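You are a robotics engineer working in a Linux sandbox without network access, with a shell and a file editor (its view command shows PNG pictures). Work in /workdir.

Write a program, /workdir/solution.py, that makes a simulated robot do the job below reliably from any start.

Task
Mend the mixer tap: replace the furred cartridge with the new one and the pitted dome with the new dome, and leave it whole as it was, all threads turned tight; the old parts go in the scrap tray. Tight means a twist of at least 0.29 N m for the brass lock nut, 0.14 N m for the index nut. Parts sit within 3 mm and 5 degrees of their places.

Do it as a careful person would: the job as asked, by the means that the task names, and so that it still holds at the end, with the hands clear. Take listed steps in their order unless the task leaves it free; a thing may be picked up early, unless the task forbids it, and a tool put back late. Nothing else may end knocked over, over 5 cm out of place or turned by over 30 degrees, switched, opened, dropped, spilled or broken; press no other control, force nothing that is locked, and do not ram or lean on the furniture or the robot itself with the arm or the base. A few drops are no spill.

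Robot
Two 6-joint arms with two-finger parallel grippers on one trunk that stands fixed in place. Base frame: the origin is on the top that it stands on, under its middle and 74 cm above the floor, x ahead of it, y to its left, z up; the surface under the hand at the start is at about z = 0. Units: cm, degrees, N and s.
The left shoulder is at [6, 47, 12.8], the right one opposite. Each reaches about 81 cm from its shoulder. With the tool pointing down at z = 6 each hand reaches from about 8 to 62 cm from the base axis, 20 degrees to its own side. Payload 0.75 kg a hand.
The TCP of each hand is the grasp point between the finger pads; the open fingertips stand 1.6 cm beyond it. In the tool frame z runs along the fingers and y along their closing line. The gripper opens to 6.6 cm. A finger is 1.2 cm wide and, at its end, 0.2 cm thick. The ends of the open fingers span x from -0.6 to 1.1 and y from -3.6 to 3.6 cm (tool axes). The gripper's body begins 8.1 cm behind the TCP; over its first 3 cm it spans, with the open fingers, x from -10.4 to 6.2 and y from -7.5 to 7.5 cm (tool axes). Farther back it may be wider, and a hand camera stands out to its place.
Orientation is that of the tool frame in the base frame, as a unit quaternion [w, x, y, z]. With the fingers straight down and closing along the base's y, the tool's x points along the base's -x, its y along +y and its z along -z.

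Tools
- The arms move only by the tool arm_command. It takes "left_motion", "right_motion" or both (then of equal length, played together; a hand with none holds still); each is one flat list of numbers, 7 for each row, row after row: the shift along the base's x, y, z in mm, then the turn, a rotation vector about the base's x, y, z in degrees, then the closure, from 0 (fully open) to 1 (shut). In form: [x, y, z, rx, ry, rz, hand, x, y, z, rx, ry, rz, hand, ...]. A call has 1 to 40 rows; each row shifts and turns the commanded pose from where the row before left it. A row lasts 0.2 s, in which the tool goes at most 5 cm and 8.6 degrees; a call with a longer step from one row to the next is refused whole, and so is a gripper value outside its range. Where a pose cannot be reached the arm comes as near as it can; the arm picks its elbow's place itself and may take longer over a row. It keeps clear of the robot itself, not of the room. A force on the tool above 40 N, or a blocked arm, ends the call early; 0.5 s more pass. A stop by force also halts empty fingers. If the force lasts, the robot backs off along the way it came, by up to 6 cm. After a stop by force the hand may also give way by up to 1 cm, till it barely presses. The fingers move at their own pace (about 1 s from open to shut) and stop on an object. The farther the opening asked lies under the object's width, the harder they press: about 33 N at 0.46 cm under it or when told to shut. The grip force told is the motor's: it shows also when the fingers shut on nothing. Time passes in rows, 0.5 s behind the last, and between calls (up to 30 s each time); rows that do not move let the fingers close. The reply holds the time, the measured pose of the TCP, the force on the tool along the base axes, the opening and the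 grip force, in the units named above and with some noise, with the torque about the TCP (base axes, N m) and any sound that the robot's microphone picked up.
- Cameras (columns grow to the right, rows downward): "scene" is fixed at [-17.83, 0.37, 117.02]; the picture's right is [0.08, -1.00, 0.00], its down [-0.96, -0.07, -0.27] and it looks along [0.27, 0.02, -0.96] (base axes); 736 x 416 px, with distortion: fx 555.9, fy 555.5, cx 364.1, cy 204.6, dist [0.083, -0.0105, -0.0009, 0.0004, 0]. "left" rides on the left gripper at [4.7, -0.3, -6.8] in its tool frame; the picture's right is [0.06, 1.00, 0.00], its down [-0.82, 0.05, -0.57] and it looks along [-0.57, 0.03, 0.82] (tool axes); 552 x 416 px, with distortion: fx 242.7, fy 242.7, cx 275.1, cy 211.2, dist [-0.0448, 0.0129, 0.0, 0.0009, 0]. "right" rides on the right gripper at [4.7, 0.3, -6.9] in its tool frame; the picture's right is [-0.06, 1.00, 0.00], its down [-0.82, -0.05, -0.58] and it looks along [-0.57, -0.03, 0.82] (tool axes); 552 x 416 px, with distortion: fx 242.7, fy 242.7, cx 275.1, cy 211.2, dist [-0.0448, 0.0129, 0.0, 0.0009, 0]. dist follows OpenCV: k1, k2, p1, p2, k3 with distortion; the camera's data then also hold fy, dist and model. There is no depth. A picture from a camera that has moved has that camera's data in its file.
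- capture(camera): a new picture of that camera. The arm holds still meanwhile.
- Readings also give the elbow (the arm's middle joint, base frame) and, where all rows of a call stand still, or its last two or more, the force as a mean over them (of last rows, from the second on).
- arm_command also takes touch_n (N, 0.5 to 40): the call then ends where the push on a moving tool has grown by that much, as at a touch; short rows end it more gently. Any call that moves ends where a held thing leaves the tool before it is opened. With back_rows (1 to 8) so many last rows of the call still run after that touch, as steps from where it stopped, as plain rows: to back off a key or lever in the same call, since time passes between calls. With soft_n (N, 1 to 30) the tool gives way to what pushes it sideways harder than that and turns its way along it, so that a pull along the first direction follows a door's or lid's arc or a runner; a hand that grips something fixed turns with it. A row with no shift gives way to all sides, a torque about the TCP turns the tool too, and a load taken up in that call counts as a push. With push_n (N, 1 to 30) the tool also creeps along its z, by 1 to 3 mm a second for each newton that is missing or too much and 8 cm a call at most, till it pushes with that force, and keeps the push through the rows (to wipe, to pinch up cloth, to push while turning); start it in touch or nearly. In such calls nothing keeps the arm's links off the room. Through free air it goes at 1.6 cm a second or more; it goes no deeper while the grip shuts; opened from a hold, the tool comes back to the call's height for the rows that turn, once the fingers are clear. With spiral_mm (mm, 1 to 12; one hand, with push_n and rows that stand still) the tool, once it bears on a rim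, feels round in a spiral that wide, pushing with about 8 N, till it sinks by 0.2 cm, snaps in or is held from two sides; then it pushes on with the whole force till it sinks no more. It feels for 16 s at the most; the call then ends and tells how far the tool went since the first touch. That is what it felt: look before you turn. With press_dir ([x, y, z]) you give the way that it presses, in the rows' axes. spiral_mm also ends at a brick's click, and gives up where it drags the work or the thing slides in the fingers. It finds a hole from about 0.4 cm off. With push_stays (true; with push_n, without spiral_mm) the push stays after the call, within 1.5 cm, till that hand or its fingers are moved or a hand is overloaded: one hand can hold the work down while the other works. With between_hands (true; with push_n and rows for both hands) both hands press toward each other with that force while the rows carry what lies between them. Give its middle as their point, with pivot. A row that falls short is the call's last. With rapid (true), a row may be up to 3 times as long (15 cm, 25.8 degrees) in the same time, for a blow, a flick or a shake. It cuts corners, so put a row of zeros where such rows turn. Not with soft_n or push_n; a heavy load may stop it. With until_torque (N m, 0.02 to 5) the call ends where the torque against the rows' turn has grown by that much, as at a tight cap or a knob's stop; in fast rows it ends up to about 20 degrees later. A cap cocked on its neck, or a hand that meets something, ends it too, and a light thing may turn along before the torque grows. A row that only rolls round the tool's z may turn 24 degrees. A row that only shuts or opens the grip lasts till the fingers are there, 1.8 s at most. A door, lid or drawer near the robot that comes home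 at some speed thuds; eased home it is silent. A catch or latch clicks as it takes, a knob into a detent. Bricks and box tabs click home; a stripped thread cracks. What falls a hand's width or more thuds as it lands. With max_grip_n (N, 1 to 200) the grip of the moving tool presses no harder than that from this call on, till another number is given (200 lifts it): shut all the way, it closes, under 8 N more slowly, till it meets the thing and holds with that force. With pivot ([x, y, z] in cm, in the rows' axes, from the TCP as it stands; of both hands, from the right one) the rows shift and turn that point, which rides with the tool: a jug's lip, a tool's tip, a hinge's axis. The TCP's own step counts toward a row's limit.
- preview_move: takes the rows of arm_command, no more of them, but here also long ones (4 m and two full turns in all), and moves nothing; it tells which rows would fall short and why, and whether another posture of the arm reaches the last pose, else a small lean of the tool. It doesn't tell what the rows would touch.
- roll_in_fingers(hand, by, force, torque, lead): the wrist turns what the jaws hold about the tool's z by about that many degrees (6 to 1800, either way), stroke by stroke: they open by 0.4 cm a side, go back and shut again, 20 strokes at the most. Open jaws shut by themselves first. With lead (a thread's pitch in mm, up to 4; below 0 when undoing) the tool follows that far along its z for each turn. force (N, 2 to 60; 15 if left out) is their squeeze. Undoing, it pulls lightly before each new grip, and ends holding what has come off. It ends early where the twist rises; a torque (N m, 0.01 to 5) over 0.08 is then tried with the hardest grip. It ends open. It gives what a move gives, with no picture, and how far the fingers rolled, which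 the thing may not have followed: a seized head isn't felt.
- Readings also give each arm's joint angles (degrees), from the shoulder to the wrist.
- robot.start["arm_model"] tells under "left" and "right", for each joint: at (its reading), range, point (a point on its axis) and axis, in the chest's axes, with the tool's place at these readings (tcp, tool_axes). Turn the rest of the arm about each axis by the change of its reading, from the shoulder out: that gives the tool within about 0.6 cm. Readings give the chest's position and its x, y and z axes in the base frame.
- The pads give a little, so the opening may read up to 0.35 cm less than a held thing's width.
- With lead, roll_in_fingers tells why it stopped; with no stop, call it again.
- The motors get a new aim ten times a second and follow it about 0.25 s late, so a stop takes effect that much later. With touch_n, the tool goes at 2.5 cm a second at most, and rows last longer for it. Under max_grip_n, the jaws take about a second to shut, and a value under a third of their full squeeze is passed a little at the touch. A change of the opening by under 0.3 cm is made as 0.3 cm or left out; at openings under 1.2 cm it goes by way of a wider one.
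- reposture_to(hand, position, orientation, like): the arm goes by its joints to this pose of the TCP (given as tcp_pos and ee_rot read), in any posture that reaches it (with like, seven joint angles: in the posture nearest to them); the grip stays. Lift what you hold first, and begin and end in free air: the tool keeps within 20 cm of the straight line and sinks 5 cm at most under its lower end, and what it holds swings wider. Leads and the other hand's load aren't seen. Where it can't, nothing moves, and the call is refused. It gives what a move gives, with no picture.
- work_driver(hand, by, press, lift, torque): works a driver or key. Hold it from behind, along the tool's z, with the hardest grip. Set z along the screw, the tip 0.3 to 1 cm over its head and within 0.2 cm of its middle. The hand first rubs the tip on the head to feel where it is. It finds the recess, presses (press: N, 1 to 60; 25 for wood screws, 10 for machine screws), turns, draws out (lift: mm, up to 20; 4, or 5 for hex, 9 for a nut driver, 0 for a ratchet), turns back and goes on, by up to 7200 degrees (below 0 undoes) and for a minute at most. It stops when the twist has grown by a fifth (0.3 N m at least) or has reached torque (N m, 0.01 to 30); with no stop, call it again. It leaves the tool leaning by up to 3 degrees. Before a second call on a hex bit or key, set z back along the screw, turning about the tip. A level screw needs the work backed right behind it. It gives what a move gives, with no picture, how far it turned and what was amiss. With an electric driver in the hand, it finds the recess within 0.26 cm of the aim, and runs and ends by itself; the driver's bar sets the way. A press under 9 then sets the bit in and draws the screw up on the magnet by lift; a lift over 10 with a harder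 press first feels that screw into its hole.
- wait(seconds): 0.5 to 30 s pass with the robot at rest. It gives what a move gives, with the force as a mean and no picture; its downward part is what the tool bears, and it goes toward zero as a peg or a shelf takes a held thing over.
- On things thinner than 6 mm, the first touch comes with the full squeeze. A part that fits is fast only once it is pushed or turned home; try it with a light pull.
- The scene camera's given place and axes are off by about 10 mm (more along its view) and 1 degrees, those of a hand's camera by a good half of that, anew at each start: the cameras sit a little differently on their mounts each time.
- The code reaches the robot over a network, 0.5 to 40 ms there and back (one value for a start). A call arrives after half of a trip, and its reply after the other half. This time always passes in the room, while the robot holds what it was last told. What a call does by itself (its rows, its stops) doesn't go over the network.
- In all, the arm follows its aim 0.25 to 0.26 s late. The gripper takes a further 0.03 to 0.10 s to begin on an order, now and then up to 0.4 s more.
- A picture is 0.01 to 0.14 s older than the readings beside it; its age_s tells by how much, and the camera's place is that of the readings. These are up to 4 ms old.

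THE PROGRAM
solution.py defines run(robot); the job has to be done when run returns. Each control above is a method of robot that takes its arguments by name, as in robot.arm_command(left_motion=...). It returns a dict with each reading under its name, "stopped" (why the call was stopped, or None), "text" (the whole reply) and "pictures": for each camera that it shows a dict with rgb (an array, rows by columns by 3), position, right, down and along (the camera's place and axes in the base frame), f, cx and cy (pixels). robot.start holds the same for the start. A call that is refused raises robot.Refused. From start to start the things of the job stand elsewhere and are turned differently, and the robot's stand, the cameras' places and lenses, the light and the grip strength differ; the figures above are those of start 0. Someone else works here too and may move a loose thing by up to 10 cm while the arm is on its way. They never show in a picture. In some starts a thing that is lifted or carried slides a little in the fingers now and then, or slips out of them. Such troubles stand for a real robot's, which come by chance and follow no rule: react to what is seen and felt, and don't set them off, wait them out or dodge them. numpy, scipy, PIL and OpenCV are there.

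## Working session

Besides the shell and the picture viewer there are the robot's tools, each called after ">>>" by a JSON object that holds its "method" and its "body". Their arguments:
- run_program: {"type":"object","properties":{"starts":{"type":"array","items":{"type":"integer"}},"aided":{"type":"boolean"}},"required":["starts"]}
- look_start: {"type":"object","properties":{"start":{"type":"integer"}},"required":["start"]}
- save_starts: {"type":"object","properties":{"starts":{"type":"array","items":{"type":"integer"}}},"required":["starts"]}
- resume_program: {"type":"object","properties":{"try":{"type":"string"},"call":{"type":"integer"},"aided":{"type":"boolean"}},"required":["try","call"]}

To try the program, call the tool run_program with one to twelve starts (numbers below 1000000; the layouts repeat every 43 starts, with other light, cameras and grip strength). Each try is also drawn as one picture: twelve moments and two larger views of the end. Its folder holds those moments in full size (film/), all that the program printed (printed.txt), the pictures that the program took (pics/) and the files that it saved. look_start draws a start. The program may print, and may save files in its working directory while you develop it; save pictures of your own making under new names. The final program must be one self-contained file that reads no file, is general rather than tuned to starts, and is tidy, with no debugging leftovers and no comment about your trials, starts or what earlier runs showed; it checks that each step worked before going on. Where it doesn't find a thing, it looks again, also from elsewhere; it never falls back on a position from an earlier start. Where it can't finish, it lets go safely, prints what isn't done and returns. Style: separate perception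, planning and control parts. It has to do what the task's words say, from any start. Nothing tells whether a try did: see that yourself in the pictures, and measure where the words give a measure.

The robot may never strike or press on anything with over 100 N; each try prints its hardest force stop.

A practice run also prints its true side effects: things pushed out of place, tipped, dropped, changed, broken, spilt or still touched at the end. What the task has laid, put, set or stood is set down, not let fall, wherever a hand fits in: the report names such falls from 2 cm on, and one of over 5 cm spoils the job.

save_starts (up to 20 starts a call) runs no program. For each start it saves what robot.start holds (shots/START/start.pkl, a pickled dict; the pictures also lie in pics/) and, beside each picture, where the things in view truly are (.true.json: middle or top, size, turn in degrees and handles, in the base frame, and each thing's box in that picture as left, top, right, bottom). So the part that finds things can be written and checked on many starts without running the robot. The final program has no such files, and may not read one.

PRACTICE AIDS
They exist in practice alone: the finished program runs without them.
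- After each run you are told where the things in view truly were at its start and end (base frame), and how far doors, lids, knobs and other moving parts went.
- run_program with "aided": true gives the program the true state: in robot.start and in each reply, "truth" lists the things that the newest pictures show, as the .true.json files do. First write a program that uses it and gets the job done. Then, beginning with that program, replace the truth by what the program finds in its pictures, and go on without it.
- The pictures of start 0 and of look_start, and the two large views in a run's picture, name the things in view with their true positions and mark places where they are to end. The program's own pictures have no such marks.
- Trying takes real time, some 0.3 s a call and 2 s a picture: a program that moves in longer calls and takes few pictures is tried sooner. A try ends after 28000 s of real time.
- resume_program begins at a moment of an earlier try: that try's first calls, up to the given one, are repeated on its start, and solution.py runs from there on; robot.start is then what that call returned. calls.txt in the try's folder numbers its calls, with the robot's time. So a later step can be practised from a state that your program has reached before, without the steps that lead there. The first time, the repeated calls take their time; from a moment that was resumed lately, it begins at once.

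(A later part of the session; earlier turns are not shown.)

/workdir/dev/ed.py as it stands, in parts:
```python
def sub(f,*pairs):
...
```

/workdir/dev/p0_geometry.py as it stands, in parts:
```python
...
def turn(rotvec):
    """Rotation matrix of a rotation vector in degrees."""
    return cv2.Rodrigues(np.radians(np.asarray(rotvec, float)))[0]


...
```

```bash
cd /workdir/dev; cat p1_see.py | sed -n 1,470p
```

```text
# ======================================================================================
# Perception
# ======================================================================================


def ramp(values, low, high):
    return np.clip((values - low) / (high - low), 0.0, 1.0)


def sample(image, pixels):
    """The image at these pixels, interpolated; 0 outside it. An image of bytes reads from 0 to 1."""
    flat = np.asarray(pixels, np.float32).reshape(-1, 2)
    width = 1024
    padded = np.resize(flat, (-(-max(len(flat), 1) // width) * width, 2)).reshape(-1, width, 2)
    values = cv2.remap(image, padded, None, cv2.INTER_LINEAR, borderMode=cv2.BORDER_CONSTANT, borderValue=0)
    values = values.reshape(-1, *image.shape[2:])[:len(flat)].reshape(*np.shape(pixels)[:-1], *image.shape[2:])
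    return values / np.float32(255) if image.dtype == np.uint8 else values


def square_grid(reach, step):
    side = np.arange(-int(reach / step), int(reach / step) + 1) * step
    return np.stack(np.meshgrid(side, side), -1)


def level_grid(reach, step):
    return np.pad(square_grid(reach, step), ((0, 0), (0, 0), (0, 1)))


def grown(mask, size):
    return cv2.dilate(mask.astype(np.uint8), np.ones((size, size), np.uint8)) > 0


def opened(mask, size):
    return cv2.morphologyEx(mask.astype(np.uint8), cv2.MORPH_OPEN, np.ones((size, size), np.uint8)) > 0


def closed(mask, size):
    return ~opened(~mask, size)


def convex(mask):
    hull = cv2.convexHull(cv2.findNonZero(mask.astype(np.uint8)))
    return cv2.fillConvexPoly(np.zeros(mask.shape, np.uint8), hull, 1) > 0


def patches(mask):
    """The connected parts of a mask."""
    count, labels = cv2.connectedComponents(mask.astype(np.uint8))
    return [labels == label for label in range(1, count)]


class View:
    """A picture with its camera: colours relative to the wooden top, and the run of its edges."""

    def __init__(self, rgb, lens, camera, covered=(), joints=None):
        self.lens, self.camera, self.joints = lens, camera, joints
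        self.rgb = cv2.GaussianBlur(np.ascontiguousarray(rgb, np.uint8), (0, 0), 0.7)
        mask = np.full(rgb.shape[:2], 255, np.uint8)
        for polygon in covered:
            cv2.fillPoly(mask, [np.round(polygon).astype(np.int32)], 0)
        self.open = cv2.erode(mask, np.ones((7, 7), np.uint8), borderValue=0)
        tone = np.log(self.rgb + np.float32(8))
        self.paints = self._paints(tone)
        dx, dy = (cv2.Sobel(tone, cv2.CV_32F, *order, scale=1 / 8) for order in ((1, 0), (0, 1)))
        run = np.stack([(dx * dx - dy * dy).mean(2), (2 * dx * dy).mean(2), (dx * dx + dy * dy).mean(2)], -1)
        run = cv2.GaussianBlur(run, (0, 0), 0.7)
        self.grain = run[..., :2] / (run[..., 2:] + 0.05 ** 2) * (self.open[..., None] > 0)

    def _paints(self, tone):
        blue, green = tone[..., 2] - tone[..., 0], tone[..., 1] - tone[..., 0]
        wood = (blue > -1.1) & (blue < -0.45) & (np.abs(green - 0.38 * blue) < 0.1) & (self.open > 0)
        wood_blue, wood_green = (np.median(blue[wood]), np.median(green[wood])) if wood.sum() > 500 else (-0.73, -0.28)
        self.blueness = cool = blue - wood_blue
        tint = green - wood_green - 0.42 * cool
        paints = {
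            "wood": ramp(np.abs(cool), 0.33, 0.23) * ramp(np.abs(tint), 0.10, 0.05),
            "grey": ramp(cool, 0.18, 0.33) * ramp(cool, 1.05, 0.85) * ramp(np.abs(tint), 0.16, 0.10),
            "blue": ramp(cool, 0.8, 1.05) * ramp(tint, -0.25, -0.12),
            "red": ramp(tint, -0.12, -0.25),
            "green": ramp(tint, 0.04, 0.11) * ramp(cool, 0.12, 0.3) * ramp(cool, 1.1, 0.9),
            "brass": ramp(tint, 0.05, 0.12) * ramp(cool, 0.2, 0.0),
        }
        light = tone.mean(2)
        light -= np.median(light[wood] if wood.any() else light)
        paints["white"] = paints["grey"] * ramp(light, -0.2, 0.0)
        paints["mirror"] = np.maximum(paints["grey"], ramp(light, -0.9, -1.2))  # of the ceiling or of the hand
        return {name: (paint * self.open).astype(np.uint8) for name, paint in paints.items()}

    def pixels(self, points):
        local = self.camera.to_local(points)
        return np.where(local[..., 2:] > 1.0, self.lens.project(local), -1e4)

    def shows(self, paint, points):
        return sample(self.paints[paint], self.pixels(points))

    def sees(self, points):
        return sample(self.open, self.pixels(points))

    def edges_near(self, pixels, normals, reach):
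        """The strongest edge across each normal: its place, and whether there is one."""
        steps = np.arange(-reach - 0.75, reach + 0.76, 0.25)
        colours = sample(self.rgb, pixels[:, None] + normals[:, None] * steps[:, None])
        contrast = np.linalg.norm(colours[:, 6:] - colours[:, :-6], axis=2)
        contrast = cv2.GaussianBlur(contrast, (5, 1), 0)
        best = contrast.argmax(1)
        peaked = (best > 0) & (best < contrast.shape[1] - 1)
        found = peaked & (contrast.max(1) > 0.035) & (sample(self.open, pixels) > 0.9)
        return pixels + normals * steps[3:-3][best][:, None], found


class Shape:
    """A turned part standing on z = 0. A row of its profile, from the foot to the top's middle,
    is (radius, height, whether a rim shows there, the paint up to the next row). `bars` are
    further straight edges; `bore` is the radius of a hole that tells it from things of like outline."""

    SPACING = 0.2

    def __init__(self, profile, bars=(), bore=0.0):
        corners = np.array([row[:2] for row in profile], float)
        self.radii, self.heights = corners.T
        self.radius, self.height = self.radii.max(), self.heights.max()
        self.face = self.heights[self.radii > 0.5 * self.radius].max()
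        self.bars, self.bore = np.array(bars, float), bore
        self.size = max(self.height, 2 * self.radius)
        self.angle_step = min(45.0 / self.size, 10.0)  # fine enough for a search
        steps = np.diff(corners, axis=0)
        normals = np.vstack([[0, -1], unit(steps[:, ::-1] * [1, -1]), [0, 1]])
        self.rings = [(self._ring(r, z, self.SPACING), rim, normals[k:k + 2])
                      for k, (r, z, rim, _) in enumerate(profile) if r > 0]
        self.walls = np.array([(*point, -step[0] / step[1]) for corner, step in zip(corners, steps) if step[1] > 0.3
                               for point in self._along(corner, step, self.SPACING)])
        painted = {}
        for corner, step, normal, (_, _, _, paint) in zip(corners, steps, normals[1:], profile):
            for r, z in self._along(corner, step, 0.3 * self.radius) if paint else ():
                ring = self._ring(r, z, 0.3 * self.radius)
                painted.setdefault(paint, []).append(np.c_[ring, unit(ring * [1, 1, 0]) * normal[0] + UP * normal[1]])
        self.patches = {paint: np.hsplit(np.vstack(rings), 2) for paint, rings in painted.items()}

    @staticmethod
    def _along(first, step, spacing):
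        count = int(np.linalg.norm(step) / spacing) + 1
        return first + step * (np.arange(count)[:, None] + 0.5) / count

    @staticmethod
    def _ring(radius, z, spacing):
        count = max(8, int(2 * np.pi * radius / spacing))
        angles = 2 * np.pi * (np.arange(count) + 0.5) / count
        return np.c_[radius * np.cos(angles), radius * np.sin(angles), np.full(count, z)]

    def in_sight(self, points, eye):
        """Which of these points of the part it doesn't hide itself."""
        way = points[:, None] + unit(eye - points)[:, None] * np.geomspace(0.1, 8, 14)[:, None]
        outer = np.interp(way[..., 2], self.heights + np.arange(len(self.heights)) * 1e-6, self.radii, 0, 0)
        return ~(np.linalg.norm(way[..., :2], axis=2) < outer - 0.03).any(1)

    def painted(self, eye):
        """For each paint that faces `eye`, the points that show it."""
        painted = {}
        for paint, (points, normals) in self.patches.items():
            shown = self.in_sight(points, eye) & ((unit(eye - points) * normals).sum(1) > 0.4)
            if shown.mean() > 0.2:
                painted[paint] = points[shown]
        return painted

    def outline(self, eye):
        """Points of the edges that show from `eye`, and the edges' directions there."""
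        points, runs = [], []
        for ring, rim, normals in self.rings:
            sight = eye - ring
            facing = np.c_[(sight[:, :2] * unit(ring[:, :2])).sum(1), sight[:, 2]] @ normals.T > 0
            points.append(ring[rim | (facing[:, 0] != facing[:, 1])])
            runs.append(np.cross(UP, points[-1]))
        r, z, slope = self.walls.T
        cosine = (r + slope * (z - eye[2])) / max(np.linalg.norm(eye[:2]), 1e-3)
        grazed = np.abs(cosine) < 1
        for side in (1, -1):
            angle = np.arctan2(eye[1], eye[0]) + side * np.arccos(cosine[grazed])
            outward = np.c_[np.cos(angle), np.sin(angle)]
            points.append(np.c_[outward * r[grazed, None], z[grazed]])
            runs.append(np.cross(np.c_[outward, slope[grazed]], points[-1] - eye))
        for first, last in self.bars:
            points.append(self._along(first, last - first, self.SPACING))
            runs.append(np.tile(last - first, (len(points[-1]), 1)))
        points, runs = np.vstack(points), unit(np.vstack(runs))
        shown = self.in_sight(points, eye)
        return points[shown], runs[shown]


def shoulder(radius, height, rounding, paint, steps=3):
    """Profile rows of a rounded edge, from the wall to just short of the top face."""
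    return [(radius - rounding * (1 - np.cos(a)), height - rounding * (1 - np.sin(a)), False, paint)
            for a in np.arange(steps) * np.pi / 2 / steps]


def dome_shape(wall, top, bore=0.0):
    return Shape([(2.55, 0, True, None), (2.78, 0, True, wall), *shoulder(2.78, 4.4, 1.2, top, 5),
                  (1.58, 4.4, False, top), (1.3, 4.4, True, None)], bore=bore)


def cartridge_shape(head, stem):
    return Shape([(1.75, 0, True, None), (1.75, 2.85, bool(head), head), (1.75, 5.05, False, head),
                  (1.6, 5.2, False, head), (1.2, 5.2, False, head), (1.2, 6.3, False, head), (1.1, 6.4, False, head),
                  (0.46, 6.4, True, stem), (0.46, 8.3, False, stem), (0.22, 8.45, False, stem),
                  (0.22, 10.0, False, None)])


class Part:
    """A part of the tap: how high its foot sits on the tap, and where and how wide it is gripped."""

    def __init__(self, name, shape, seat, grip, width):
        self.name, self.shape, self.seat, self.grip, self.width = name, shape, seat, grip, width
        self.opening = min(MAX_OPENING, width + 1.7)


INDEX_NUT = Part("index nut", Shape([
    (0.3, 0, True, None), (1.2, 0, True, None), *shoulder(1.2, 1.6, 0.3, None, 2), (0.9, 1.6, True, "red"),
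    (0.65, 1.6, True, None), (0.48, 1.6, True, "blue"), (0, 1.6, False, None)]), seat=19.7, grip=2.0, width=2.3)
LEVER = Part("lever", Shape([
    (0.5, 0, True, None), (2.18, 0, True, None), *shoulder(2.18, 2.4, 0.4, None, 2), (1.85, 2.4, True, "mirror"),
    (0.3, 2.4, True, None)], bars=[[(2.5, y, 2.1), (9, y, 3.3)] for y in (1, -1)]), seat=17.3, grip=2.0, width=4.34)
LOCK_NUT = Part("lock nut", Shape([
    (2.0, 0, True, None), (2.36, 0, True, None), (2.36, 3.3, True, "brass"), (1.35, 3.3, True, None)]),
    seat=13.0, grip=2.7, width=4.7)
OLD_DOME = Part("pitted dome", dome_shape("green", "green"), seat=12.9, grip=3.0, width=5.35)
NEW_DOME = Part("new dome", dome_shape(None, "grey", bore=1.3), seat=12.9, grip=3.0, width=5.35)
OLD_CARTRIDGE = Part("furred cartridge", cartridge_shape(None, "brass"), seat=10.6, grip=5.5, width=3.37)
NEW_CARTRIDGE = Part("new cartridge", cartridge_shape("blue", None), seat=10.6, grip=5.5, width=3.37)
TAP_BODY = Shape([(2.7, 0, False, None), (2.7, 12.9, True, None), (2.0, 12.9, False, "brass"),
                  (2.0, 13.9, True, "brass"), (1.8, 13.9, True, None)])
MAST_FOOT = Shape([(5.1, 0, True, "grey"), (5.1, 4.2, True, "grey"), (4.5, 4.2, False, None), (3.6, 4.2, False, None),
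                   (3.6, 7.0, False, None)])
MAST_PLACE = np.array([-0.2, 0.0, 0.0])
BOARD_HEIGHT, BOARD_HALF, SPOUT_HEADING = 4.3, np.array([4.5, 7.8]), 120.0
TRAY_FLOOR, TRAY_RIM, TRAY_HALF = 0.4, 2.5, 6.2

Sighting = namedtuple("Sighting", "pose score")


def standing(point, yaw=0.0):
    return Pose(np.array(point, float), turn(UP * yaw))


def resting(shape, spot, attitude):
    """The pose of a part that rests on an end or on its side, with its middle over `spot`."""
    axis = attitude[:, 2]
    height = shape.radius if abs(axis[2]) < 0.5 else shape.height / 2
    return Pose(spot + UP * height - axis * shape.height / 2, attitude)


def drawn(view, shape, pose):
    """The part's outline at `pose`: points in its own frame, their pixels and the normals there."""
    points, runs = shape.outline(pose.to_local(view.camera.p))
    pixels = view.pixels(pose.to_world(points))
    along = view.pixels(pose.to_world(points + 0.01 * runs)) - pixels
    along /= np.linalg.norm(along, axis=1, keepdims=True) + 1e-9
    return points, pixels, np.c_[along[:, 1], -along[:, 0]]


def edge_match(view, pixels, normals):
    """How well the picture's edges run along an outline; leading axes of `pixels` are hypotheses."""
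    doubled = np.c_[normals[:, 0] ** 2 - normals[:, 1] ** 2, 2 * normals[:, 0] * normals[:, 1]]
    seen = np.maximum(sample(view.open, pixels).sum(-1), 0.6 * len(normals) + 1)
    return (sample(view.grain, pixels) * doubled).sum((-1, -2)) / seen


def paint_share(view, paint, points):
    """How much of these points shows the paint; leading axes of `points` are hypotheses."""
    pixels = view.pixels(points)
    seen = np.maximum(sample(view.open, pixels).sum(-1), 0.6 * points.shape[-2] + 1e-3)
    return sample(view.paints[paint], pixels).sum(-1) / seen


def judge(view, shape, pose):
    """From 0 to 1: how well both the outline and the colours of the part show at `pose`."""
    painted = shape.painted(pose.to_local(view.camera.p))
    for chrome in ("grey", "mirror") if on_side(pose) else ():
        painted.pop(chrome, None)  # it mirrors the wood then
    colour = min((paint_share(view, paint, pose.to_world(points)) for paint, points in painted.items()), default=1.0)
    points, pixels, normals = drawn(view, shape, pose)
    score = max(edge_match(view, pixels, normals), 0.0) * ramp(colour, 0.1, 0.55)
    if shape.bore and not leans(pose):
        hole = np.linalg.norm(points[:, :2], axis=1) < shape.bore + 0.05
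        score *= ramp(edge_match(view, pixels[hole], normals[hole]), 0.1, 0.5)
    return float(score)


def align(view, shape, pose, reach, depth):
    """Shift the part across the line of sight, and by up to `depth` along it, to the best match."""
    _, pixels, normals = drawn(view, shape, pose)
    middle = view.camera.to_local(pose.to_world(UP * shape.face))
    centre, distance = view.lens.project(middle), np.linalg.norm(middle)
    reach *= view.lens.f / max(middle[2], 3.0)
    shifts = square_grid(reach + 1.5, max(1.2, reach / 12)).reshape(-1, 2)
    steps = min(int(depth / distance / 0.035), 10)
    best = (-1.0, 1.0, np.zeros(2))
    for scale in 1 + 0.035 * np.arange(-steps, steps + 1):
        scores = edge_match(view, centre + (pixels - centre) / scale + shifts[:, None], normals)
        if scores.max() > best[0]:
            best = (scores.max(), scale, shifts[scores.argmax()])
    moved = unit(view.lens.rays(centre + best[2])[0]) * distance * best[1]
    return pose.shifted(view.camera.R @ (moved - middle))


def spin(views, shape, pose, reach=180.0):
    """Turn the part about its own axis to where its bars match best."""
    poses = [Pose(pose.p, pose.R @ turn(UP * angle)) for angle in np.arange(-reach, reach, 1.5)]
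    points = np.vstack([np.linspace(first, last, 20) for first, last in shape.bars])
    runs = np.repeat(shape.bars[:, 1] - shape.bars[:, 0], 20, axis=0)
    inside = np.linspace(*shape.bars.mean(0), 20)

    def match(view, turned):
        pixels = view.pixels(turned.to_world(points))
        along = view.pixels(turned.to_world(points + 1e-3 * runs)) - pixels
        normals = along[:, ::-1] * [1, -1] / (np.linalg.norm(along, axis=1, keepdims=True) + 1e-9)
        return edge_match(view, pixels, normals) + paint_share(view, "grey", turned.to_world(inside))

    return max(poses, key=lambda turned: sum(match(view, turned) for view in views))


def refine(views, shape, pose, prior, spread):
    """Fit the outline to the edges. `spread`: how far the place and the turn may lie from `prior`."""
    spread = np.maximum(np.asarray(spread, float), 1e-3)
    middle = UP * shape.face

    def moved(x):
        rotation = turn(x[3:]) @ pose.R
        return Pose(pose.to_world(middle) + x[:3] - rotation @ middle, rotation)

    def misfit(x):
        now = moved(x)
        gaps = np.concatenate([((view.pixels(now.to_world(points)) - edges) * normals).sum(1)
                               for view, points, edges, normals in pairs])
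        stray = np.r_[now.to_world(middle) - prior.to_world(middle), rotvec_of(now.R @ prior.R.T)] / spread
        return np.r_[np.sign(gaps) * np.sqrt(np.log1p((gaps / 0.7) ** 2)) * 0.7, stray]

    x = np.zeros(6)
    for reach in (3.0, 2.0, 1.5):
        pairs = []
        for view in views:
            points, pixels, normals = drawn(view, shape, moved(x))
            edges, found = view.edges_near(pixels, normals, reach)
            pairs.append((view, points[found], edges[found], normals[found]))
        x = least_squares(misfit, x, x_scale=np.minimum(spread, [0.3, 0.3, 0.3, 3, 3, 3]), max_nfev=12).x
    return moved(x)


def colour_seeds(view, shape, near, reach, count):
    """Places around `near`, on its level, where the part's colours stand out from their surroundings."""
    places = level_grid(reach, 0.25 * shape.radius) + near.p
    shown = view.sees(places + near.R[:, 2] * shape.face) > 0
    turned = Pose(np.zeros(3), near.R)
    around = turned.to_world([level(a) * 1.6 * shape.radius + UP * shape.face for a in range(0, 360, 30)])
    contrast = np.zeros(places.shape[:2], np.float32)
    for paint, (points, _) in shape.patches.items():
        points = turned.to_world(points[::len(points) // 40 + 1])
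        scores = [paint_share(view, paint, some + points) - 0.6 * paint_share(view, paint, some + around)
                  for some in np.array_split(places[shown][:, None], shown.sum() // 2000 + 1)]
        contrast[shown] += np.concatenate(scores) / len(shape.patches)
    peaks = np.argwhere((contrast >= cv2.dilate(contrast, np.ones((5, 5), np.uint8))) & (contrast > 0.15))
    peaks = sorted(map(tuple, peaks), key=lambda peak: -contrast[peak])[:count]
    return [Pose(places[peak], near.R) for peak in peaks]


def find(view, shape, near, reach, depth=0.3, count=6, guesses=()):
    """Sightings of a part within `reach` of the pose `near` and `depth` of its level, the best first."""
    sightings = []
    for seed in [*guesses, *colour_seeds(view, shape, near, reach, count)]:
        pose = align(view, shape, seed, 0.3 * shape.radius, depth)
        if len(shape.bars):
            pose = spin([view], shape, pose)
        spread = [3, 3, depth / 2, 0, 0, 10 if len(shape.bars) else 0]
        pose = refine([view], shape, pose, Pose(seed.p, pose.R), spread)
        sightings.append(Sighting(pose, judge(view, shape, pose)))
    return sorted(sightings, key=lambda sighting: -sighting.score)


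def most_seen(sightings):
    """The pose that the sightings agree on best, given a list of them for each view; or None."""
    def support(one):
        agreeing = [[seen.score for seen in some if np.linalg.norm(seen.pose.p - one.pose.p) < 1.5]
                    for some in sightings]
        return one.score + sum(max(scores, default=0) for scores in agreeing)

    best = max(itertools.chain(*sightings), key=support, default=None)
    return best and best.pose


def find_held(view, shape, expected):
    """A sighting of the held part, in a frame at the fingers whose x is level and whose y is their closing line.

    The part may have slid across that line or tipped about it."""
    slides = np.array([(x, 0, z) for x in np.arange(-1.2, 1.21, 0.1) for z in np.arange(-1.8, 1.0, 0.14)])
    swivel = 10 if len(shape.bars) else 0
    centred = Pose(expected.p * [1, 0, 1] - [0, expected.R[1, 2] * shape.height / 2 * by_ends(expected), 0], expected.R)
    options = []
    for tilt in (0, 4, -4, 9, -9, 15, -15):
        pose = Pose(np.zeros(3), turn([0, tilt, 0])) @ centred
        for _ in range(2 if swivel else 1):
            points, _, normals = drawn(view, shape, pose)
            matches = edge_match(view, view.pixels(pose.to_world(points) + slides[:, None]), normals)
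            pose = pose.shifted(slides[matches.argmax()])
            if swivel:
                pose = spin([view], shape, pose, 15.0)
        pose = refine([view], shape, pose, pose, [1, 0.1, 1, 0.5, 1.5, swivel])
        options.append((Sighting(pose, judge(view, shape, pose)), abs(tilt)))
    return max(options, key=lambda option: option[0].score - 0.006 * option[1])[0]


def find_on_tap(view, shape, seat, rise):
    """The best sighting of a part on the tap's axis, at most `rise` above its seat."""
    poses = [seat.shifted(UP * z) for z in np.arange(0.0, rise + 0.01, 0.3)]
    if len(shape.bars):
        poses = [spin([view], shape, pose, 9.0) for pose in poses]
    poses = sorted(poses, key=lambda pose: -judge(view, shape, pose))[:4]
    fits = [refine([view], shape, pose, pose, [0.08, 0.08, 0.3, 0, 0, 5 if len(shape.bars) else 0]) for pose in poses]
    return max((Sighting(pose, judge(view, shape, pose)) for pose in fits), key=lambda sighting: sighting.score)


def best_fit(views, shape, poses, shifts, spread):
    """The best sighting in all views together, from trying each of these poses with each of these shifts."""
    options = []
    for pose in poses:
        matches = 0.0
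        for view in views:
            points, _, normals = (some[::3] for some in drawn(view, shape, pose))
            matches += edge_match(view, view.pixels(pose.to_world(points) + shifts[:, None]), normals)
        options.append((matches.max(), pose.shifted(shifts[matches.argmax()])))
    sightings = []
    for _, pose in sorted(options, key=lambda option: -option[0])[:6]:
        if len(shape.bars) and not on_side(pose):
            pose = spin(views, shape, pose)
        for _ in range(2):
            pose = refine(views, shape, pose, pose, spread)
        sightings.append(Sighting(pose, np.mean([judge(view, shape, pose) for view in views])))
    return max(sightings, key=lambda sighting: sighting.score)


def find_leaning(views, shape, seat, rise):
    """The best sighting of a part that may lean on the tap, at most `rise` above its seat; upright in case of doubt."""
    step, swivel = shape.angle_step, 5 if len(shape.bars) else 0
    rises = UP * np.arange(0, rise, 0.2)[:, None]
    upright = best_fit(views, shape, [seat], rises, [0.08, 0.08, 0.3, 0, 0, swivel])
    tilts = [(x, y, 0) for x, y in square_grid(5 * step, step).reshape(-1, 2) if np.hypot(x, y) < 5.1 * step]
    shifts = (level_grid(1.0, 0.2).reshape(-1, 1, 3) + rises).reshape(-1, 3)
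    leaning = best_fit(views, shape, [Pose(seat.p, turn(tilt) @ seat.R) for tilt in tilts], shifts,
                       [0.5, 0.5, 0.5, step, step, swivel])
    return upright if upright.score > leaning.score - 0.06 else leaning


def find_fallen(views, shape, spot):
    """The pose of a part that covers `spot`, upright, on its side or upside down; or None."""
    if len(shape.bars):
        on_sides = [turn([0, 7, 0]) @ turn([side, 0, 0]) for side in (90, -90)]
        reach, tips = 2.6, [np.eye(3), turn([0, -175, 0]), *on_sides]
    else:
        reach, tips = 0.6, [turn([tip, 0, 0]) for tip in (0, 90, 180)]
    shifts = level_grid(shape.size / 2 + reach, 0.2).reshape(-1, 3)
    sightings = []
    for tip in tips:
        pointed = len(shape.bars) or abs(tip[2, 2]) < 0.5
        yaws = np.arange(0, 360 if pointed else 1, shape.angle_step)
        poses = [resting(shape, spot, turn(UP * yaw) @ tip) for yaw in yaws]
        sightings.append(best_fit(views, shape, poses, shifts, [0.5, 0.5, 0.2, 0, 0, 5 if pointed else 0]))
    best = max(sightings, key=lambda sighting: sighting.score + (0.0 if leans(sighting.pose) else 0.1))
    return best.pose if best.score > min(0.28, 0.52 / np.sqrt(shape.size)) else None  # short outlines match by chance


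def find_covered(views, vacant, shape):
```

```bash
cd /workdir/dev && grep -n "tips" p1_see.py && grep -n "class Shape" -A25 p*.py | head -60 && cat mk.sh
```

```text
456:        reach, tips = 2.6, [np.eye(3), turn([0, -175, 0]), *on_sides]
458:        reach, tips = 0.6, [turn([tip, 0, 0]) for tip in (0, 90, 180)]
461:    for tip in tips:
p1_see.py:113:class Shape:
p1_see.py-114-    """A turned part standing on z = 0. A row of its profile, from the foot to the top's middle,
p1_see.py-115-    is (radius, height, whether a rim shows there, the paint up to the next row). `bars` are
p1_see.py-116-    further straight edges; `bore` is the radius of a hole that tells it from things of like outline."""
p1_see.py-117-
p1_see.py-118-    SPACING = 0.2
p1_see.py-119-
p1_see.py-120-    def __init__(self, profile, bars=(), bore=0.0):
p1_see.py-121-        corners = np.array([row[:2] for row in profile], float)
p1_see.py-122-        self.radii, self.heights = corners.T
p1_see.py-123-        self.radius, self.height = self.radii.max(), self.heights.max()
p1_see.py-124-        self.face = self.heights[self.radii > 0.5 * self.radius].max()
p1_see.py-125-        self.bars, self.bore = np.array(bars, float), bore
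p1_see.py-126-        self.size = max(self.height, 2 * self.radius)
p1_see.py-127-        self.angle_step = min(45.0 / self.size, 10.0)  # fine enough for a search
p1_see.py-128-        steps = np.diff(corners, axis=0)
p1_see.py-129-        normals = np.vstack([[0, -1], unit(steps[:, ::-1] * [1, -1]), [0, 1]])
p1_see.py-130-        self.rings = [(self._ring(r, z, self.SPACING), rim, normals[k:k + 2])
p1_see.py-131-                      for k, (r, z, rim, _) in enumerate(profile) if r > 0]
p1_see.py-132-        self.walls = np.array([(*point, -step[0] / step[1]) for corner, step in zip(corners, steps) if step[1] > 0.3
p1_see.py-133-                               for point in self._along(corner, step, self.SPACING)])
p1_see.py-134-        painted = {}
p1_see.py-135-        for corner, step, normal, (_, _, _, paint) in zip(corners, steps, normals[1:], profile):
p1_see.py-136-            for r, z in self._along(corner, step, 0.3 * self.radius) if paint else ():
p1_see.py-137-                ring = self._ring(r, z, 0.3 * self.radius)
p1_see.py-138-                painted.setdefault(paint, []).append(np.c_[ring, unit(ring * [1, 1, 0]) * normal[0] + UP * normal[1]])
#!/bin/bash
cd /workdir/dev; cat "$@" > ../solution.py; python3 -m py_compile ../solution.py
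```

```bash
cd /workdir/dev && sed -n 440,490p p1_see.py
```

```text
def find_leaning(views, shape, seat, rise):
    """The best sighting of a part that may lean on the tap, at most `rise` above its seat; upright in case of doubt."""
    step, swivel = shape.angle_step, 5 if len(shape.bars) else 0
    rises = UP * np.arange(0, rise, 0.2)[:, None]
    upright = best_fit(views, shape, [seat], rises, [0.08, 0.08, 0.3, 0, 0, swivel])
    tilts = [(x, y, 0) for x, y in square_grid(5 * step, step).reshape(-1, 2) if np.hypot(x, y) < 5.1 * step]
    shifts = (level_grid(1.0, 0.2).reshape(-1, 1, 3) + rises).reshape(-1, 3)
    leaning = best_fit(views, shape, [Pose(seat.p, turn(tilt) @ seat.R) for tilt in tilts], shifts,
                       [0.5, 0.5, 0.5, step, step, swivel])
    return upright if upright.score > leaning.score - 0.06 else leaning


def find_fallen(views, shape, spot):
    """The pose of a part that covers `spot`, upright, on its side or upside down; or None."""
    if len(shape.bars):
        on_sides = [turn([0, 7, 0]) @ turn([side, 0, 0]) for side in (90, -90)]
        reach, tips = 2.6, [np.eye(3), turn([0, -175, 0]), *on_sides]
    else:
        reach, tips = 0.6, [turn([tip, 0, 0]) for tip in (0, 90, 180)]
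    shifts = level_grid(shape.size / 2 + reach, 0.2).reshape(-1, 3)
    sightings = []
    for tip in tips:
        pointed = len(shape.bars) or abs(tip[2, 2]) < 0.5
        yaws = np.arange(0, 360 if pointed else 1, shape.angle_step)
        poses = [resting(shape, spot, turn(UP * yaw) @ tip) for yaw in yaws]
        sightings.append(best_fit(views, shape, poses, shifts, [0.5, 0.5, 0.2, 0, 0, 5 if pointed else 0]))
    best = max(sightings, key=lambda sighting: sighting.score + (0.0 if leans(sighting.pose) else 0.1))
    return best.pose if best.score > min(0.28, 0.52 / np.sqrt(shape.size)) else None  # short outlines match by chance


def find_covered(views, vacant, shape):
    """The middles of the patches among the `vacant` places where all views show a thing no bigger than the part."""
    step, largest = 0.3, 5 * shape.size * shape.radius
    low, high = vacant.min(0), vacant.max(0)
    places = level_grid((high - low).max() / 2, step) + at_height((low + high) / 2, shape.radius)
    seen = np.sum([view.sees(places) > 0.9 for view in views], 0) >= 2
    free = np.max([view.shows(paint, places) for view in views for paint in ("wood", "red")], 0) > 0.5
    covered = seen & ~free & (cKDTree(vacant[:, :2]).query(places[..., :2])[0] < 0.75)
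    return [places[patch].mean(0) for patch in patches(covered) if 0.5 < patch.sum() * step ** 2 < largest]


def spot_is_bare(view, shape, pose):
    grid = level_grid(shape.radius + 1.5, 0.4)
    disc = grid[np.linalg.norm(grid, axis=2) < shape.radius + 1.5]
    under_bars = [np.linspace(first, last, 12) * [1, 1, 0] for first, last in shape.bars]
    return paint_share(view, "wood", pose.to_world(np.vstack([disc, *under_bars]))) > 0.93


def find_tray(views, near, reach):
    """The red tray's pose, or None unless the pictures show all of its rim."""
    step = 0.25
```

```bash
cd /workdir/dev && python3 - <<'E'
from ed import sub
sub('p1_see.py',("""        reach, tips = 0.6, [turn([tip, 0, 0]) for tip in (0, 90, 180)]
""","""        flat_topped = shape.face == shape.height
        reach, tips = 0.6, [turn([tip, 0, 0]) for tip in ((0, 90, 180) if flat_topped else (0, 90))]
"""))
E
./mk.sh p0_geometry.py p1_see.py p2_plan.py p3_arm.py p4_hand.py p5_job.py; awk 'length>120' ../solution.py; wc -l ../solution.py; cd ..; python3 - <<'E'
import solution as s
for k,v in vars(s).items():
    if isinstance(v,s.Shape): print(k,v.face,v.height,v.radius)
E
```

```text
2403 ../solution.py
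TAP_BODY 13.9 13.9 2.7
MAST_FOOT 7.0 7.0 5.1
```

```bash
cd /workdir && sed -n 1,420p solution.py
```

```text
"""Mend the mixer tap: new cartridge, new dome, threads tight, old parts in the scrap tray.

Lengths are in cm and angles in degrees. The file has four parts: geometry, perception,
planning and control; the job itself is at the end.
"""
import itertools
from collections import namedtuple
from contextlib import suppress

import cv2
import numpy as np
from scipy.optimize import least_squares
from scipy.spatial import cKDTree
from scipy.spatial.transform import Rotation


class Trouble(Exception):
    """A step did not work."""


class Stopped(Trouble):
    """The robot ended a move early."""


class Cramped(Trouble):
    """The hand has no room at a loose part."""


# ======================================================================================
# Geometry
# ======================================================================================

UP = np.array([0.0, 0.0, 1.0])
FINGERS_DOWN = np.diag([-1.0, 1.0, -1.0])
MAX_OPENING = 6.6


def turn(rotvec):
    """Rotation matrix of a rotation vector in degrees."""
    return cv2.Rodrigues(np.radians(np.asarray(rotvec, float)))[0]


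def rotvec_of(matrix):
    return Rotation.from_matrix(matrix).as_rotvec(degrees=True)


def unit(vector):
    return vector / np.linalg.norm(vector, axis=-1, keepdims=True)


def wrap(angle):
    return (angle + 180.0) % 360.0 - 180.0


def heading(vector):
    return float(np.degrees(np.arctan2(vector[1], vector[0])))


def level(angle):
    """Level unit vector with this heading."""
    return np.array([np.cos(np.radians(angle)), np.sin(np.radians(angle)), 0.0])


def at_height(point, z):
    return np.array([point[0], point[1], z], float)


def nearest_rotation(matrix):
    u, _, vt = np.linalg.svd(matrix)
    return u @ vt


class Pose(namedtuple("Pose", "p R")):
    """A frame: its origin and its axes (columns)."""

    def __matmul__(self, other):
        return Pose(self.p + self.R @ other.p, self.R @ other.R)

    def inverse(self):
        return Pose(-self.R.T @ self.p, self.R.T)

    def to_world(self, points):
        return np.asarray(points, float) @ self.R.T + self.p

    def to_local(self, points):
        return (np.asarray(points, float) - self.p) @ self.R

    def shifted(self, shift):
        return Pose(self.p + shift, self.R)


def hand_pose(point, yaw, pitch=0.0):
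    """Fingers down, the camera looking toward `yaw`; `pitch` swings the fingers that way."""
    return Pose(np.array(point, float), turn(UP * yaw) @ turn([0, -pitch, 0]) @ FINGERS_DOWN)


def leans(pose):
    """Whether a part at this pose is clearly off the upright."""
    return pose.R[2, 2] < np.cos(np.radians(5.0))


def on_side(pose):
    return abs(pose.R[2, 2]) < 0.5


def by_ends(hold):
    """Whether the fingers close along the axis of a part that has this pose in the hand."""
    return abs(hold.R[1, 2]) > 0.7


def yaw_of(pose):
    return heading(pose.R[:, 1]) - 90.0


class Chain:
    """Kinematics of one arm, from the robot's own description; both arms count their angles alike."""

    JOINTS = [0, 1, 3, 4, 5, 6]
    STRAIGHT_ELBOW, BENT_ELBOW, STRAIGHT_WRIST = 14.0, 26.0, 12.0

    def __init__(self, start, side):
        self.side = side
        model = start["arm_model"][side]
        chest = np.array(start["chest position"], float)
        mirror = np.sign(model["axis"][0][2])
        self.signs = np.array([mirror, 1, 1, mirror, 1, mirror])
        self.zero = np.array(model["at"])[self.JOINTS] * self.signs
        self.limits = np.sort(np.array(model["range"])[self.JOINTS] * self.signs[:, None])
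        self.points = np.array(model["point"])[self.JOINTS] + chest
        self.axes = unit(np.array(model["axis"])[self.JOINTS]) * self.signs[:, None]
        across = unit(np.cross(self.axes[5], model["tool_axes"][0]))
        tcp = self.points[5] + self.axes[5] * (self.axes[5] @ (model["tcp"] + chest - self.points[5]))
        self.tool = Pose(tcp, np.c_[np.cross(across, self.axes[5]), across, self.axes[5]])
        self.shifted = np.zeros(3)

    @property
    def shoulder(self):
        return self.points[1]

    def shift(self, by):
        """Have the arm stand elsewhere than the robot's own readings take it to."""
        self.points, self.tool, self.shifted = self.points + by, self.tool.shifted(by), self.shifted + by

    def links(self, q):
        """The tool's pose, and a point on and the direction of each joint's axis."""
        frame, points, axes = Pose(np.zeros(3), np.eye(3)), [], []
        for point, axis, angle in zip(self.points, self.axes, q - self.zero):
            points.append(frame.to_world(point))
            axes.append(frame.R @ axis)
            rotation = turn(axis * angle)
            frame = frame @ Pose(point - rotation @ point, rotation)
        return frame @ self.tool, np.array(points), np.array(axes)

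    def forward(self, q):
        return self.links(q)[0]

    def inverse(self, goal, seed):
        """Joint angles near `seed` that put the tool at `goal`, or None."""
        q, lever = np.array(seed, float), 20.0
        for _ in range(40):
            pose, points, axes = self.links(q)
            error = np.r_[goal.p - pose.p, np.radians(rotvec_of(goal.R @ pose.R.T)) * lever]
            if np.linalg.norm(error) < 1e-3:
                return q
            jacobian = np.r_[np.cross(axes, pose.p - points).T, axes.T * lever]
            step = np.degrees(np.linalg.solve(jacobian.T @ jacobian + 0.05 * np.eye(6), jacobian.T @ error))
            q += step * min(1.0, 20.0 / np.abs(step).max())
        return None

    def joints_in(self, reply):
        """The joint readings of a reply, refined by its finer reading of the tool's place."""
        q = np.array(reply[self.side + "_joint angles"])[self.JOINTS] * self.signs
        pose, points, axes = self.links(q)
        jacobian = np.radians(np.cross(axes, pose.p - points).T)
        gap = reply[self.side + "_tcp_pos"] + self.shifted - pose.p
        return q + jacobian.T @ np.linalg.solve(jacobian @ jacobian.T + 0.02 * np.eye(3), gap)


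class Lens:
    def __init__(self, picture):
        self.matrix = np.array([[picture["f"], 0, picture["cx"]],
                                [0, picture.get("fy", picture["f"]), picture["cy"]], [0, 0, 1.0]])
        self.dist = np.array(picture.get("dist", np.zeros(5)), float)
        self.f = float(picture["f"])

    def project(self, points):
        """Pixels of points given in the camera's frame."""
        depth = np.maximum(points[..., 2], 0.3)
        x, y = points[..., 0] / depth, points[..., 1] / depth
        k1, k2, p1, p2, k3 = self.dist
        r2 = np.minimum(x * x + y * y, 3.0)
        gain = 1 + r2 * (k1 + r2 * (k2 + r2 * k3))
        u = x * gain + 2 * p1 * x * y + p2 * (r2 + 2 * x * x)
        v = y * gain + p1 * (r2 + 2 * y * y) + 2 * p2 * x * y
        return np.stack([u * self.matrix[0, 0] + self.matrix[0, 2], v * self.matrix[1, 1] + self.matrix[1, 2]], -1)

    def rays(self, pixels):
        flat = cv2.undistortPoints(np.array(pixels, float).reshape(-1, 1, 2), self.matrix, self.dist).reshape(-1, 2)
        return np.c_[flat, np.ones(len(flat))]


def given_pose(picture):
    axes = np.array([picture["right"], picture["down"], picture["along"]], float).T
    return Pose(np.array(picture["position"], float), nearest_rotation(axes))


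class ArmModel:
    """An arm with the errors of its joint readings and of its camera's mount put right."""

    def __init__(self, start, side):
        self.chain = Chain(start, side)
        picture = start["pictures"][side]
        self.lens = Lens(picture)
        self.given_mount = self.chain.forward(self.chain.joints_in(start)).inverse() @ given_pose(picture)
        self.errors = np.zeros(12)

    @property
    def offsets(self):
        return self.errors[:6]

    def mount(self, errors=None):
        errors = self.errors if errors is None else errors
        return Pose(self.given_mount.p + errors[6:9], self.given_mount.R @ turn(errors[9:12]))

    def tool(self, q, errors=None):
        return self.chain.forward(q + (self.errors if errors is None else errors)[:6])

    def camera(self, q, errors=None):
        return self.tool(q, errors) @ self.mount(errors)

    def allows(self, q):
        low, high = self.chain.limits.T
        bent = q[2] >= Chain.STRAIGHT_ELBOW and q[4] >= Chain.STRAIGHT_WRIST
        return bent and bool(np.all((q > low + 2) & (q < high - 1.5)))

    def joints_for(self, goal):
        """The joint readings at which the tool is at `goal`, or None."""
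        swing = heading(goal.p - self.chain.shoulder)
        q = self.chain.inverse(goal, [swing, 15, 75, 0, 85, wrap(swing - yaw_of(goal))])
        if q is None:
            return None
        q = wrap(q - self.offsets)
        return q if self.allows(q) else None

    def at_ease(self, pose):
        """Whether the arm reaches this pose with its elbow bent enough for fine moves."""
        q = self.joints_for(pose)
        return q is not None and q[2] >= Chain.BENT_ELBOW

    def reaching(self, pose, bend=Chain.BENT_ELBOW):
        """`pose` with the fingers swung outward as far as it takes to reach it, or None.

        If that can be done, the elbow is to be bent by at least `bend` there."""
        axis = level(heading(pose.p - self.chain.shoulder) - 90)
        reached = None
        for lean in range(0, 51, 5):
            option = Pose(pose.p, turn(axis * lean) @ pose.R)
            q = self.joints_for(option)
            if q is not None and q[2] >= bend:
                return option
            if q is not None:
                reached = reached or option
        return reached

    def line(self, q, goal, step):
        """Joint readings along the straight way from `q` to `goal`, or None."""
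        end = self.joints_for(goal)
        if end is None:
            return None
        first, last = (self.tool(np.r_[joints[:5], 0.0]) for joints in (q, end))
        swing = rotvec_of(last.R @ first.R.T)
        turning = np.linalg.norm(swing) + abs(end[5] - q[5])
        count = int(max(np.linalg.norm(last.p - first.p) / step, turning / 7.5)) + 1
        path, seed = [], np.r_[q[:5], 0.0] + self.offsets
        seed[2] = max(seed[2], Chain.BENT_ELBOW)  # from a straight elbow the search may bend it the wrong way
        for share in np.arange(1, count + 1) / count:
            seed = self.chain.inverse(Pose(first.p + (last.p - first.p) * share, turn(swing * share) @ first.R), seed)
            if seed is None:
                return None
            path.append(np.r_[(seed - self.offsets)[:5], q[5] + (end[5] - q[5]) * share])
        low, high = self.chain.limits.T
        smooth = np.abs(np.diff([q, *path, end], axis=0)).max() < 30
        return path if smooth and np.all((low < path) & (path < high)) else None


# ======================================================================================
# Perception
# ======================================================================================


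def ramp(values, low, high):
    return np.clip((values - low) / (high - low), 0.0, 1.0)


def sample(image, pixels):
    """The image at these pixels, interpolated; 0 outside it. An image of bytes reads from 0 to 1."""
    flat = np.asarray(pixels, np.float32).reshape(-1, 2)
    width = 1024
    padded = np.resize(flat, (-(-max(len(flat), 1) // width) * width, 2)).reshape(-1, width, 2)
    values = cv2.remap(image, padded, None, cv2.INTER_LINEAR, borderMode=cv2.BORDER_CONSTANT, borderValue=0)
    values = values.reshape(-1, *image.shape[2:])[:len(flat)].reshape(*np.shape(pixels)[:-1], *image.shape[2:])
    return values / np.float32(255) if image.dtype == np.uint8 else values


def square_grid(reach, step):
    side = np.arange(-int(reach / step), int(reach / step) + 1) * step
    return np.stack(np.meshgrid(side, side), -1)


def level_grid(reach, step):
    return np.pad(square_grid(reach, step), ((0, 0), (0, 0), (0, 1)))


def grown(mask, size):
    return cv2.dilate(mask.astype(np.uint8), np.ones((size, size), np.uint8)) > 0


def opened(mask, size):
    return cv2.morphologyEx(mask.astype(np.uint8), cv2.MORPH_OPEN, np.ones((size, size), np.uint8)) > 0


def closed(mask, size):
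    return ~opened(~mask, size)


def convex(mask):
    hull = cv2.convexHull(cv2.findNonZero(mask.astype(np.uint8)))
    return cv2.fillConvexPoly(np.zeros(mask.shape, np.uint8), hull, 1) > 0


def patches(mask):
    """The connected parts of a mask."""
    count, labels = cv2.connectedComponents(mask.astype(np.uint8))
    return [labels == label for label in range(1, count)]


class View:
    """A picture with its camera: colours relative to the wooden top, and the run of its edges."""

    def __init__(self, rgb, lens, camera, covered=(), joints=None):
        self.lens, self.camera, self.joints = lens, camera, joints
        self.rgb = cv2.GaussianBlur(np.ascontiguousarray(rgb, np.uint8), (0, 0), 0.7)
        mask = np.full(rgb.shape[:2], 255, np.uint8)
        for polygon in covered:
            cv2.fillPoly(mask, [np.round(polygon).astype(np.int32)], 0)
        self.open = cv2.erode(mask, np.ones((7, 7), np.uint8), borderValue=0)
        tone = np.log(self.rgb + np.float32(8))
        self.paints = self._paints(tone)
        dx, dy = (cv2.Sobel(tone, cv2.CV_32F, *order, scale=1 / 8) for order in ((1, 0), (0, 1)))
        run = np.stack([(dx * dx - dy * dy).mean(2), (2 * dx * dy).mean(2), (dx * dx + dy * dy).mean(2)], -1)
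        run = cv2.GaussianBlur(run, (0, 0), 0.7)
        self.grain = run[..., :2] / (run[..., 2:] + 0.05 ** 2) * (self.open[..., None] > 0)

    def _paints(self, tone):
        blue, green = tone[..., 2] - tone[..., 0], tone[..., 1] - tone[..., 0]
        wood = (blue > -1.1) & (blue < -0.45) & (np.abs(green - 0.38 * blue) < 0.1) & (self.open > 0)
        wood_blue, wood_green = (np.median(blue[wood]), np.median(green[wood])) if wood.sum() > 500 else (-0.73, -0.28)
        self.blueness = cool = blue - wood_blue
        tint = green - wood_green - 0.42 * cool
        paints = {
            "wood": ramp(np.abs(cool), 0.33, 0.23) * ramp(np.abs(tint), 0.10, 0.05),
            "grey": ramp(cool, 0.18, 0.33) * ramp(cool, 1.05, 0.85) * ramp(np.abs(tint), 0.16, 0.10),
            "blue": ramp(cool, 0.8, 1.05) * ramp(tint, -0.25, -0.12),
            "red": ramp(tint, -0.12, -0.25),
            "green": ramp(tint, 0.04, 0.11) * ramp(cool, 0.12, 0.3) * ramp(cool, 1.1, 0.9),
            "brass": ramp(tint, 0.05, 0.12) * ramp(cool, 0.2, 0.0),
        }
        light = tone.mean(2)
        light -= np.median(light[wood] if wood.any() else light)
        paints["white"] = paints["grey"] * ramp(light, -0.2, 0.0)
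        paints["mirror"] = np.maximum(paints["grey"], ramp(light, -0.9, -1.2))  # of the ceiling or of the hand
        return {name: (paint * self.open).astype(np.uint8) for name, paint in paints.items()}

    def pixels(self, points):
        local = self.camera.to_local(points)
        return np.where(local[..., 2:] > 1.0, self.lens.project(local), -1e4)

    def shows(self, paint, points):
        return sample(self.paints[paint], self.pixels(points))

    def sees(self, points):
        return sample(self.open, self.pixels(points))

    def edges_near(self, pixels, normals, reach):
        """The strongest edge across each normal: its place, and whether there is one."""
        steps = np.arange(-reach - 0.75, reach + 0.76, 0.25)
        colours = sample(self.rgb, pixels[:, None] + normals[:, None] * steps[:, None])
        contrast = np.linalg.norm(colours[:, 6:] - colours[:, :-6], axis=2)
        contrast = cv2.GaussianBlur(contrast, (5, 1), 0)
        best = contrast.argmax(1)
        peaked = (best > 0) & (best < contrast.shape[1] - 1)
        found = peaked & (contrast.max(1) > 0.035) & (sample(self.open, pixels) > 0.9)
        return pixels + normals * steps[3:-3][best][:, None], found


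class Shape:
    """A turned part standing on z = 0. A row of its profile, from the foot to the top's middle,
    is (radius, height, whether a rim shows there, the paint up to the next row). `bars` are
    further straight edges; `bore` is the radius of a hole that tells it from things of like outline."""

    SPACING = 0.2

    def __init__(self, profile, bars=(), bore=0.0):
        corners = np.array([row[:2] for row in profile], float)
        self.radii, self.heights = corners.T
        self.radius, self.height = self.radii.max(), self.heights.max()
        self.face = self.heights[self.radii > 0.5 * self.radius].max()
        self.bars, self.bore = np.array(bars, float), bore
        self.size = max(self.height, 2 * self.radius)
        self.angle_step = min(45.0 / self.size, 10.0)  # fine enough for a search
        steps = np.diff(corners, axis=0)
        normals = np.vstack([[0, -1], unit(steps[:, ::-1] * [1, -1]), [0, 1]])
        self.rings = [(self._ring(r, z, self.SPACING), rim, normals[k:k + 2])
                      for k, (r, z, rim, _) in enumerate(profile) if r > 0]
        self.walls = np.array([(*point, -step[0] / step[1]) for corner, step in zip(corners, steps) if step[1] > 0.3
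                               for point in self._along(corner, step, self.SPACING)])
        painted = {}
        for corner, step, normal, (_, _, _, paint) in zip(corners, steps, normals[1:], profile):
            for r, z in self._along(corner, step, 0.3 * self.radius) if paint else ():
                ring = self._ring(r, z, 0.3 * self.radius)
```

```bash
cd /workdir && python3 - <<'E'
import solution as s
for k,v in vars(s).items():
    if isinstance(v,dict):
        for kk,vv in v.items():
            if isinstance(vv,s.Shape): print(k,kk,vv.face,vv.height,vv.radius)
E
cp solution.py solution_v3.py
```

```text
(no output)
```

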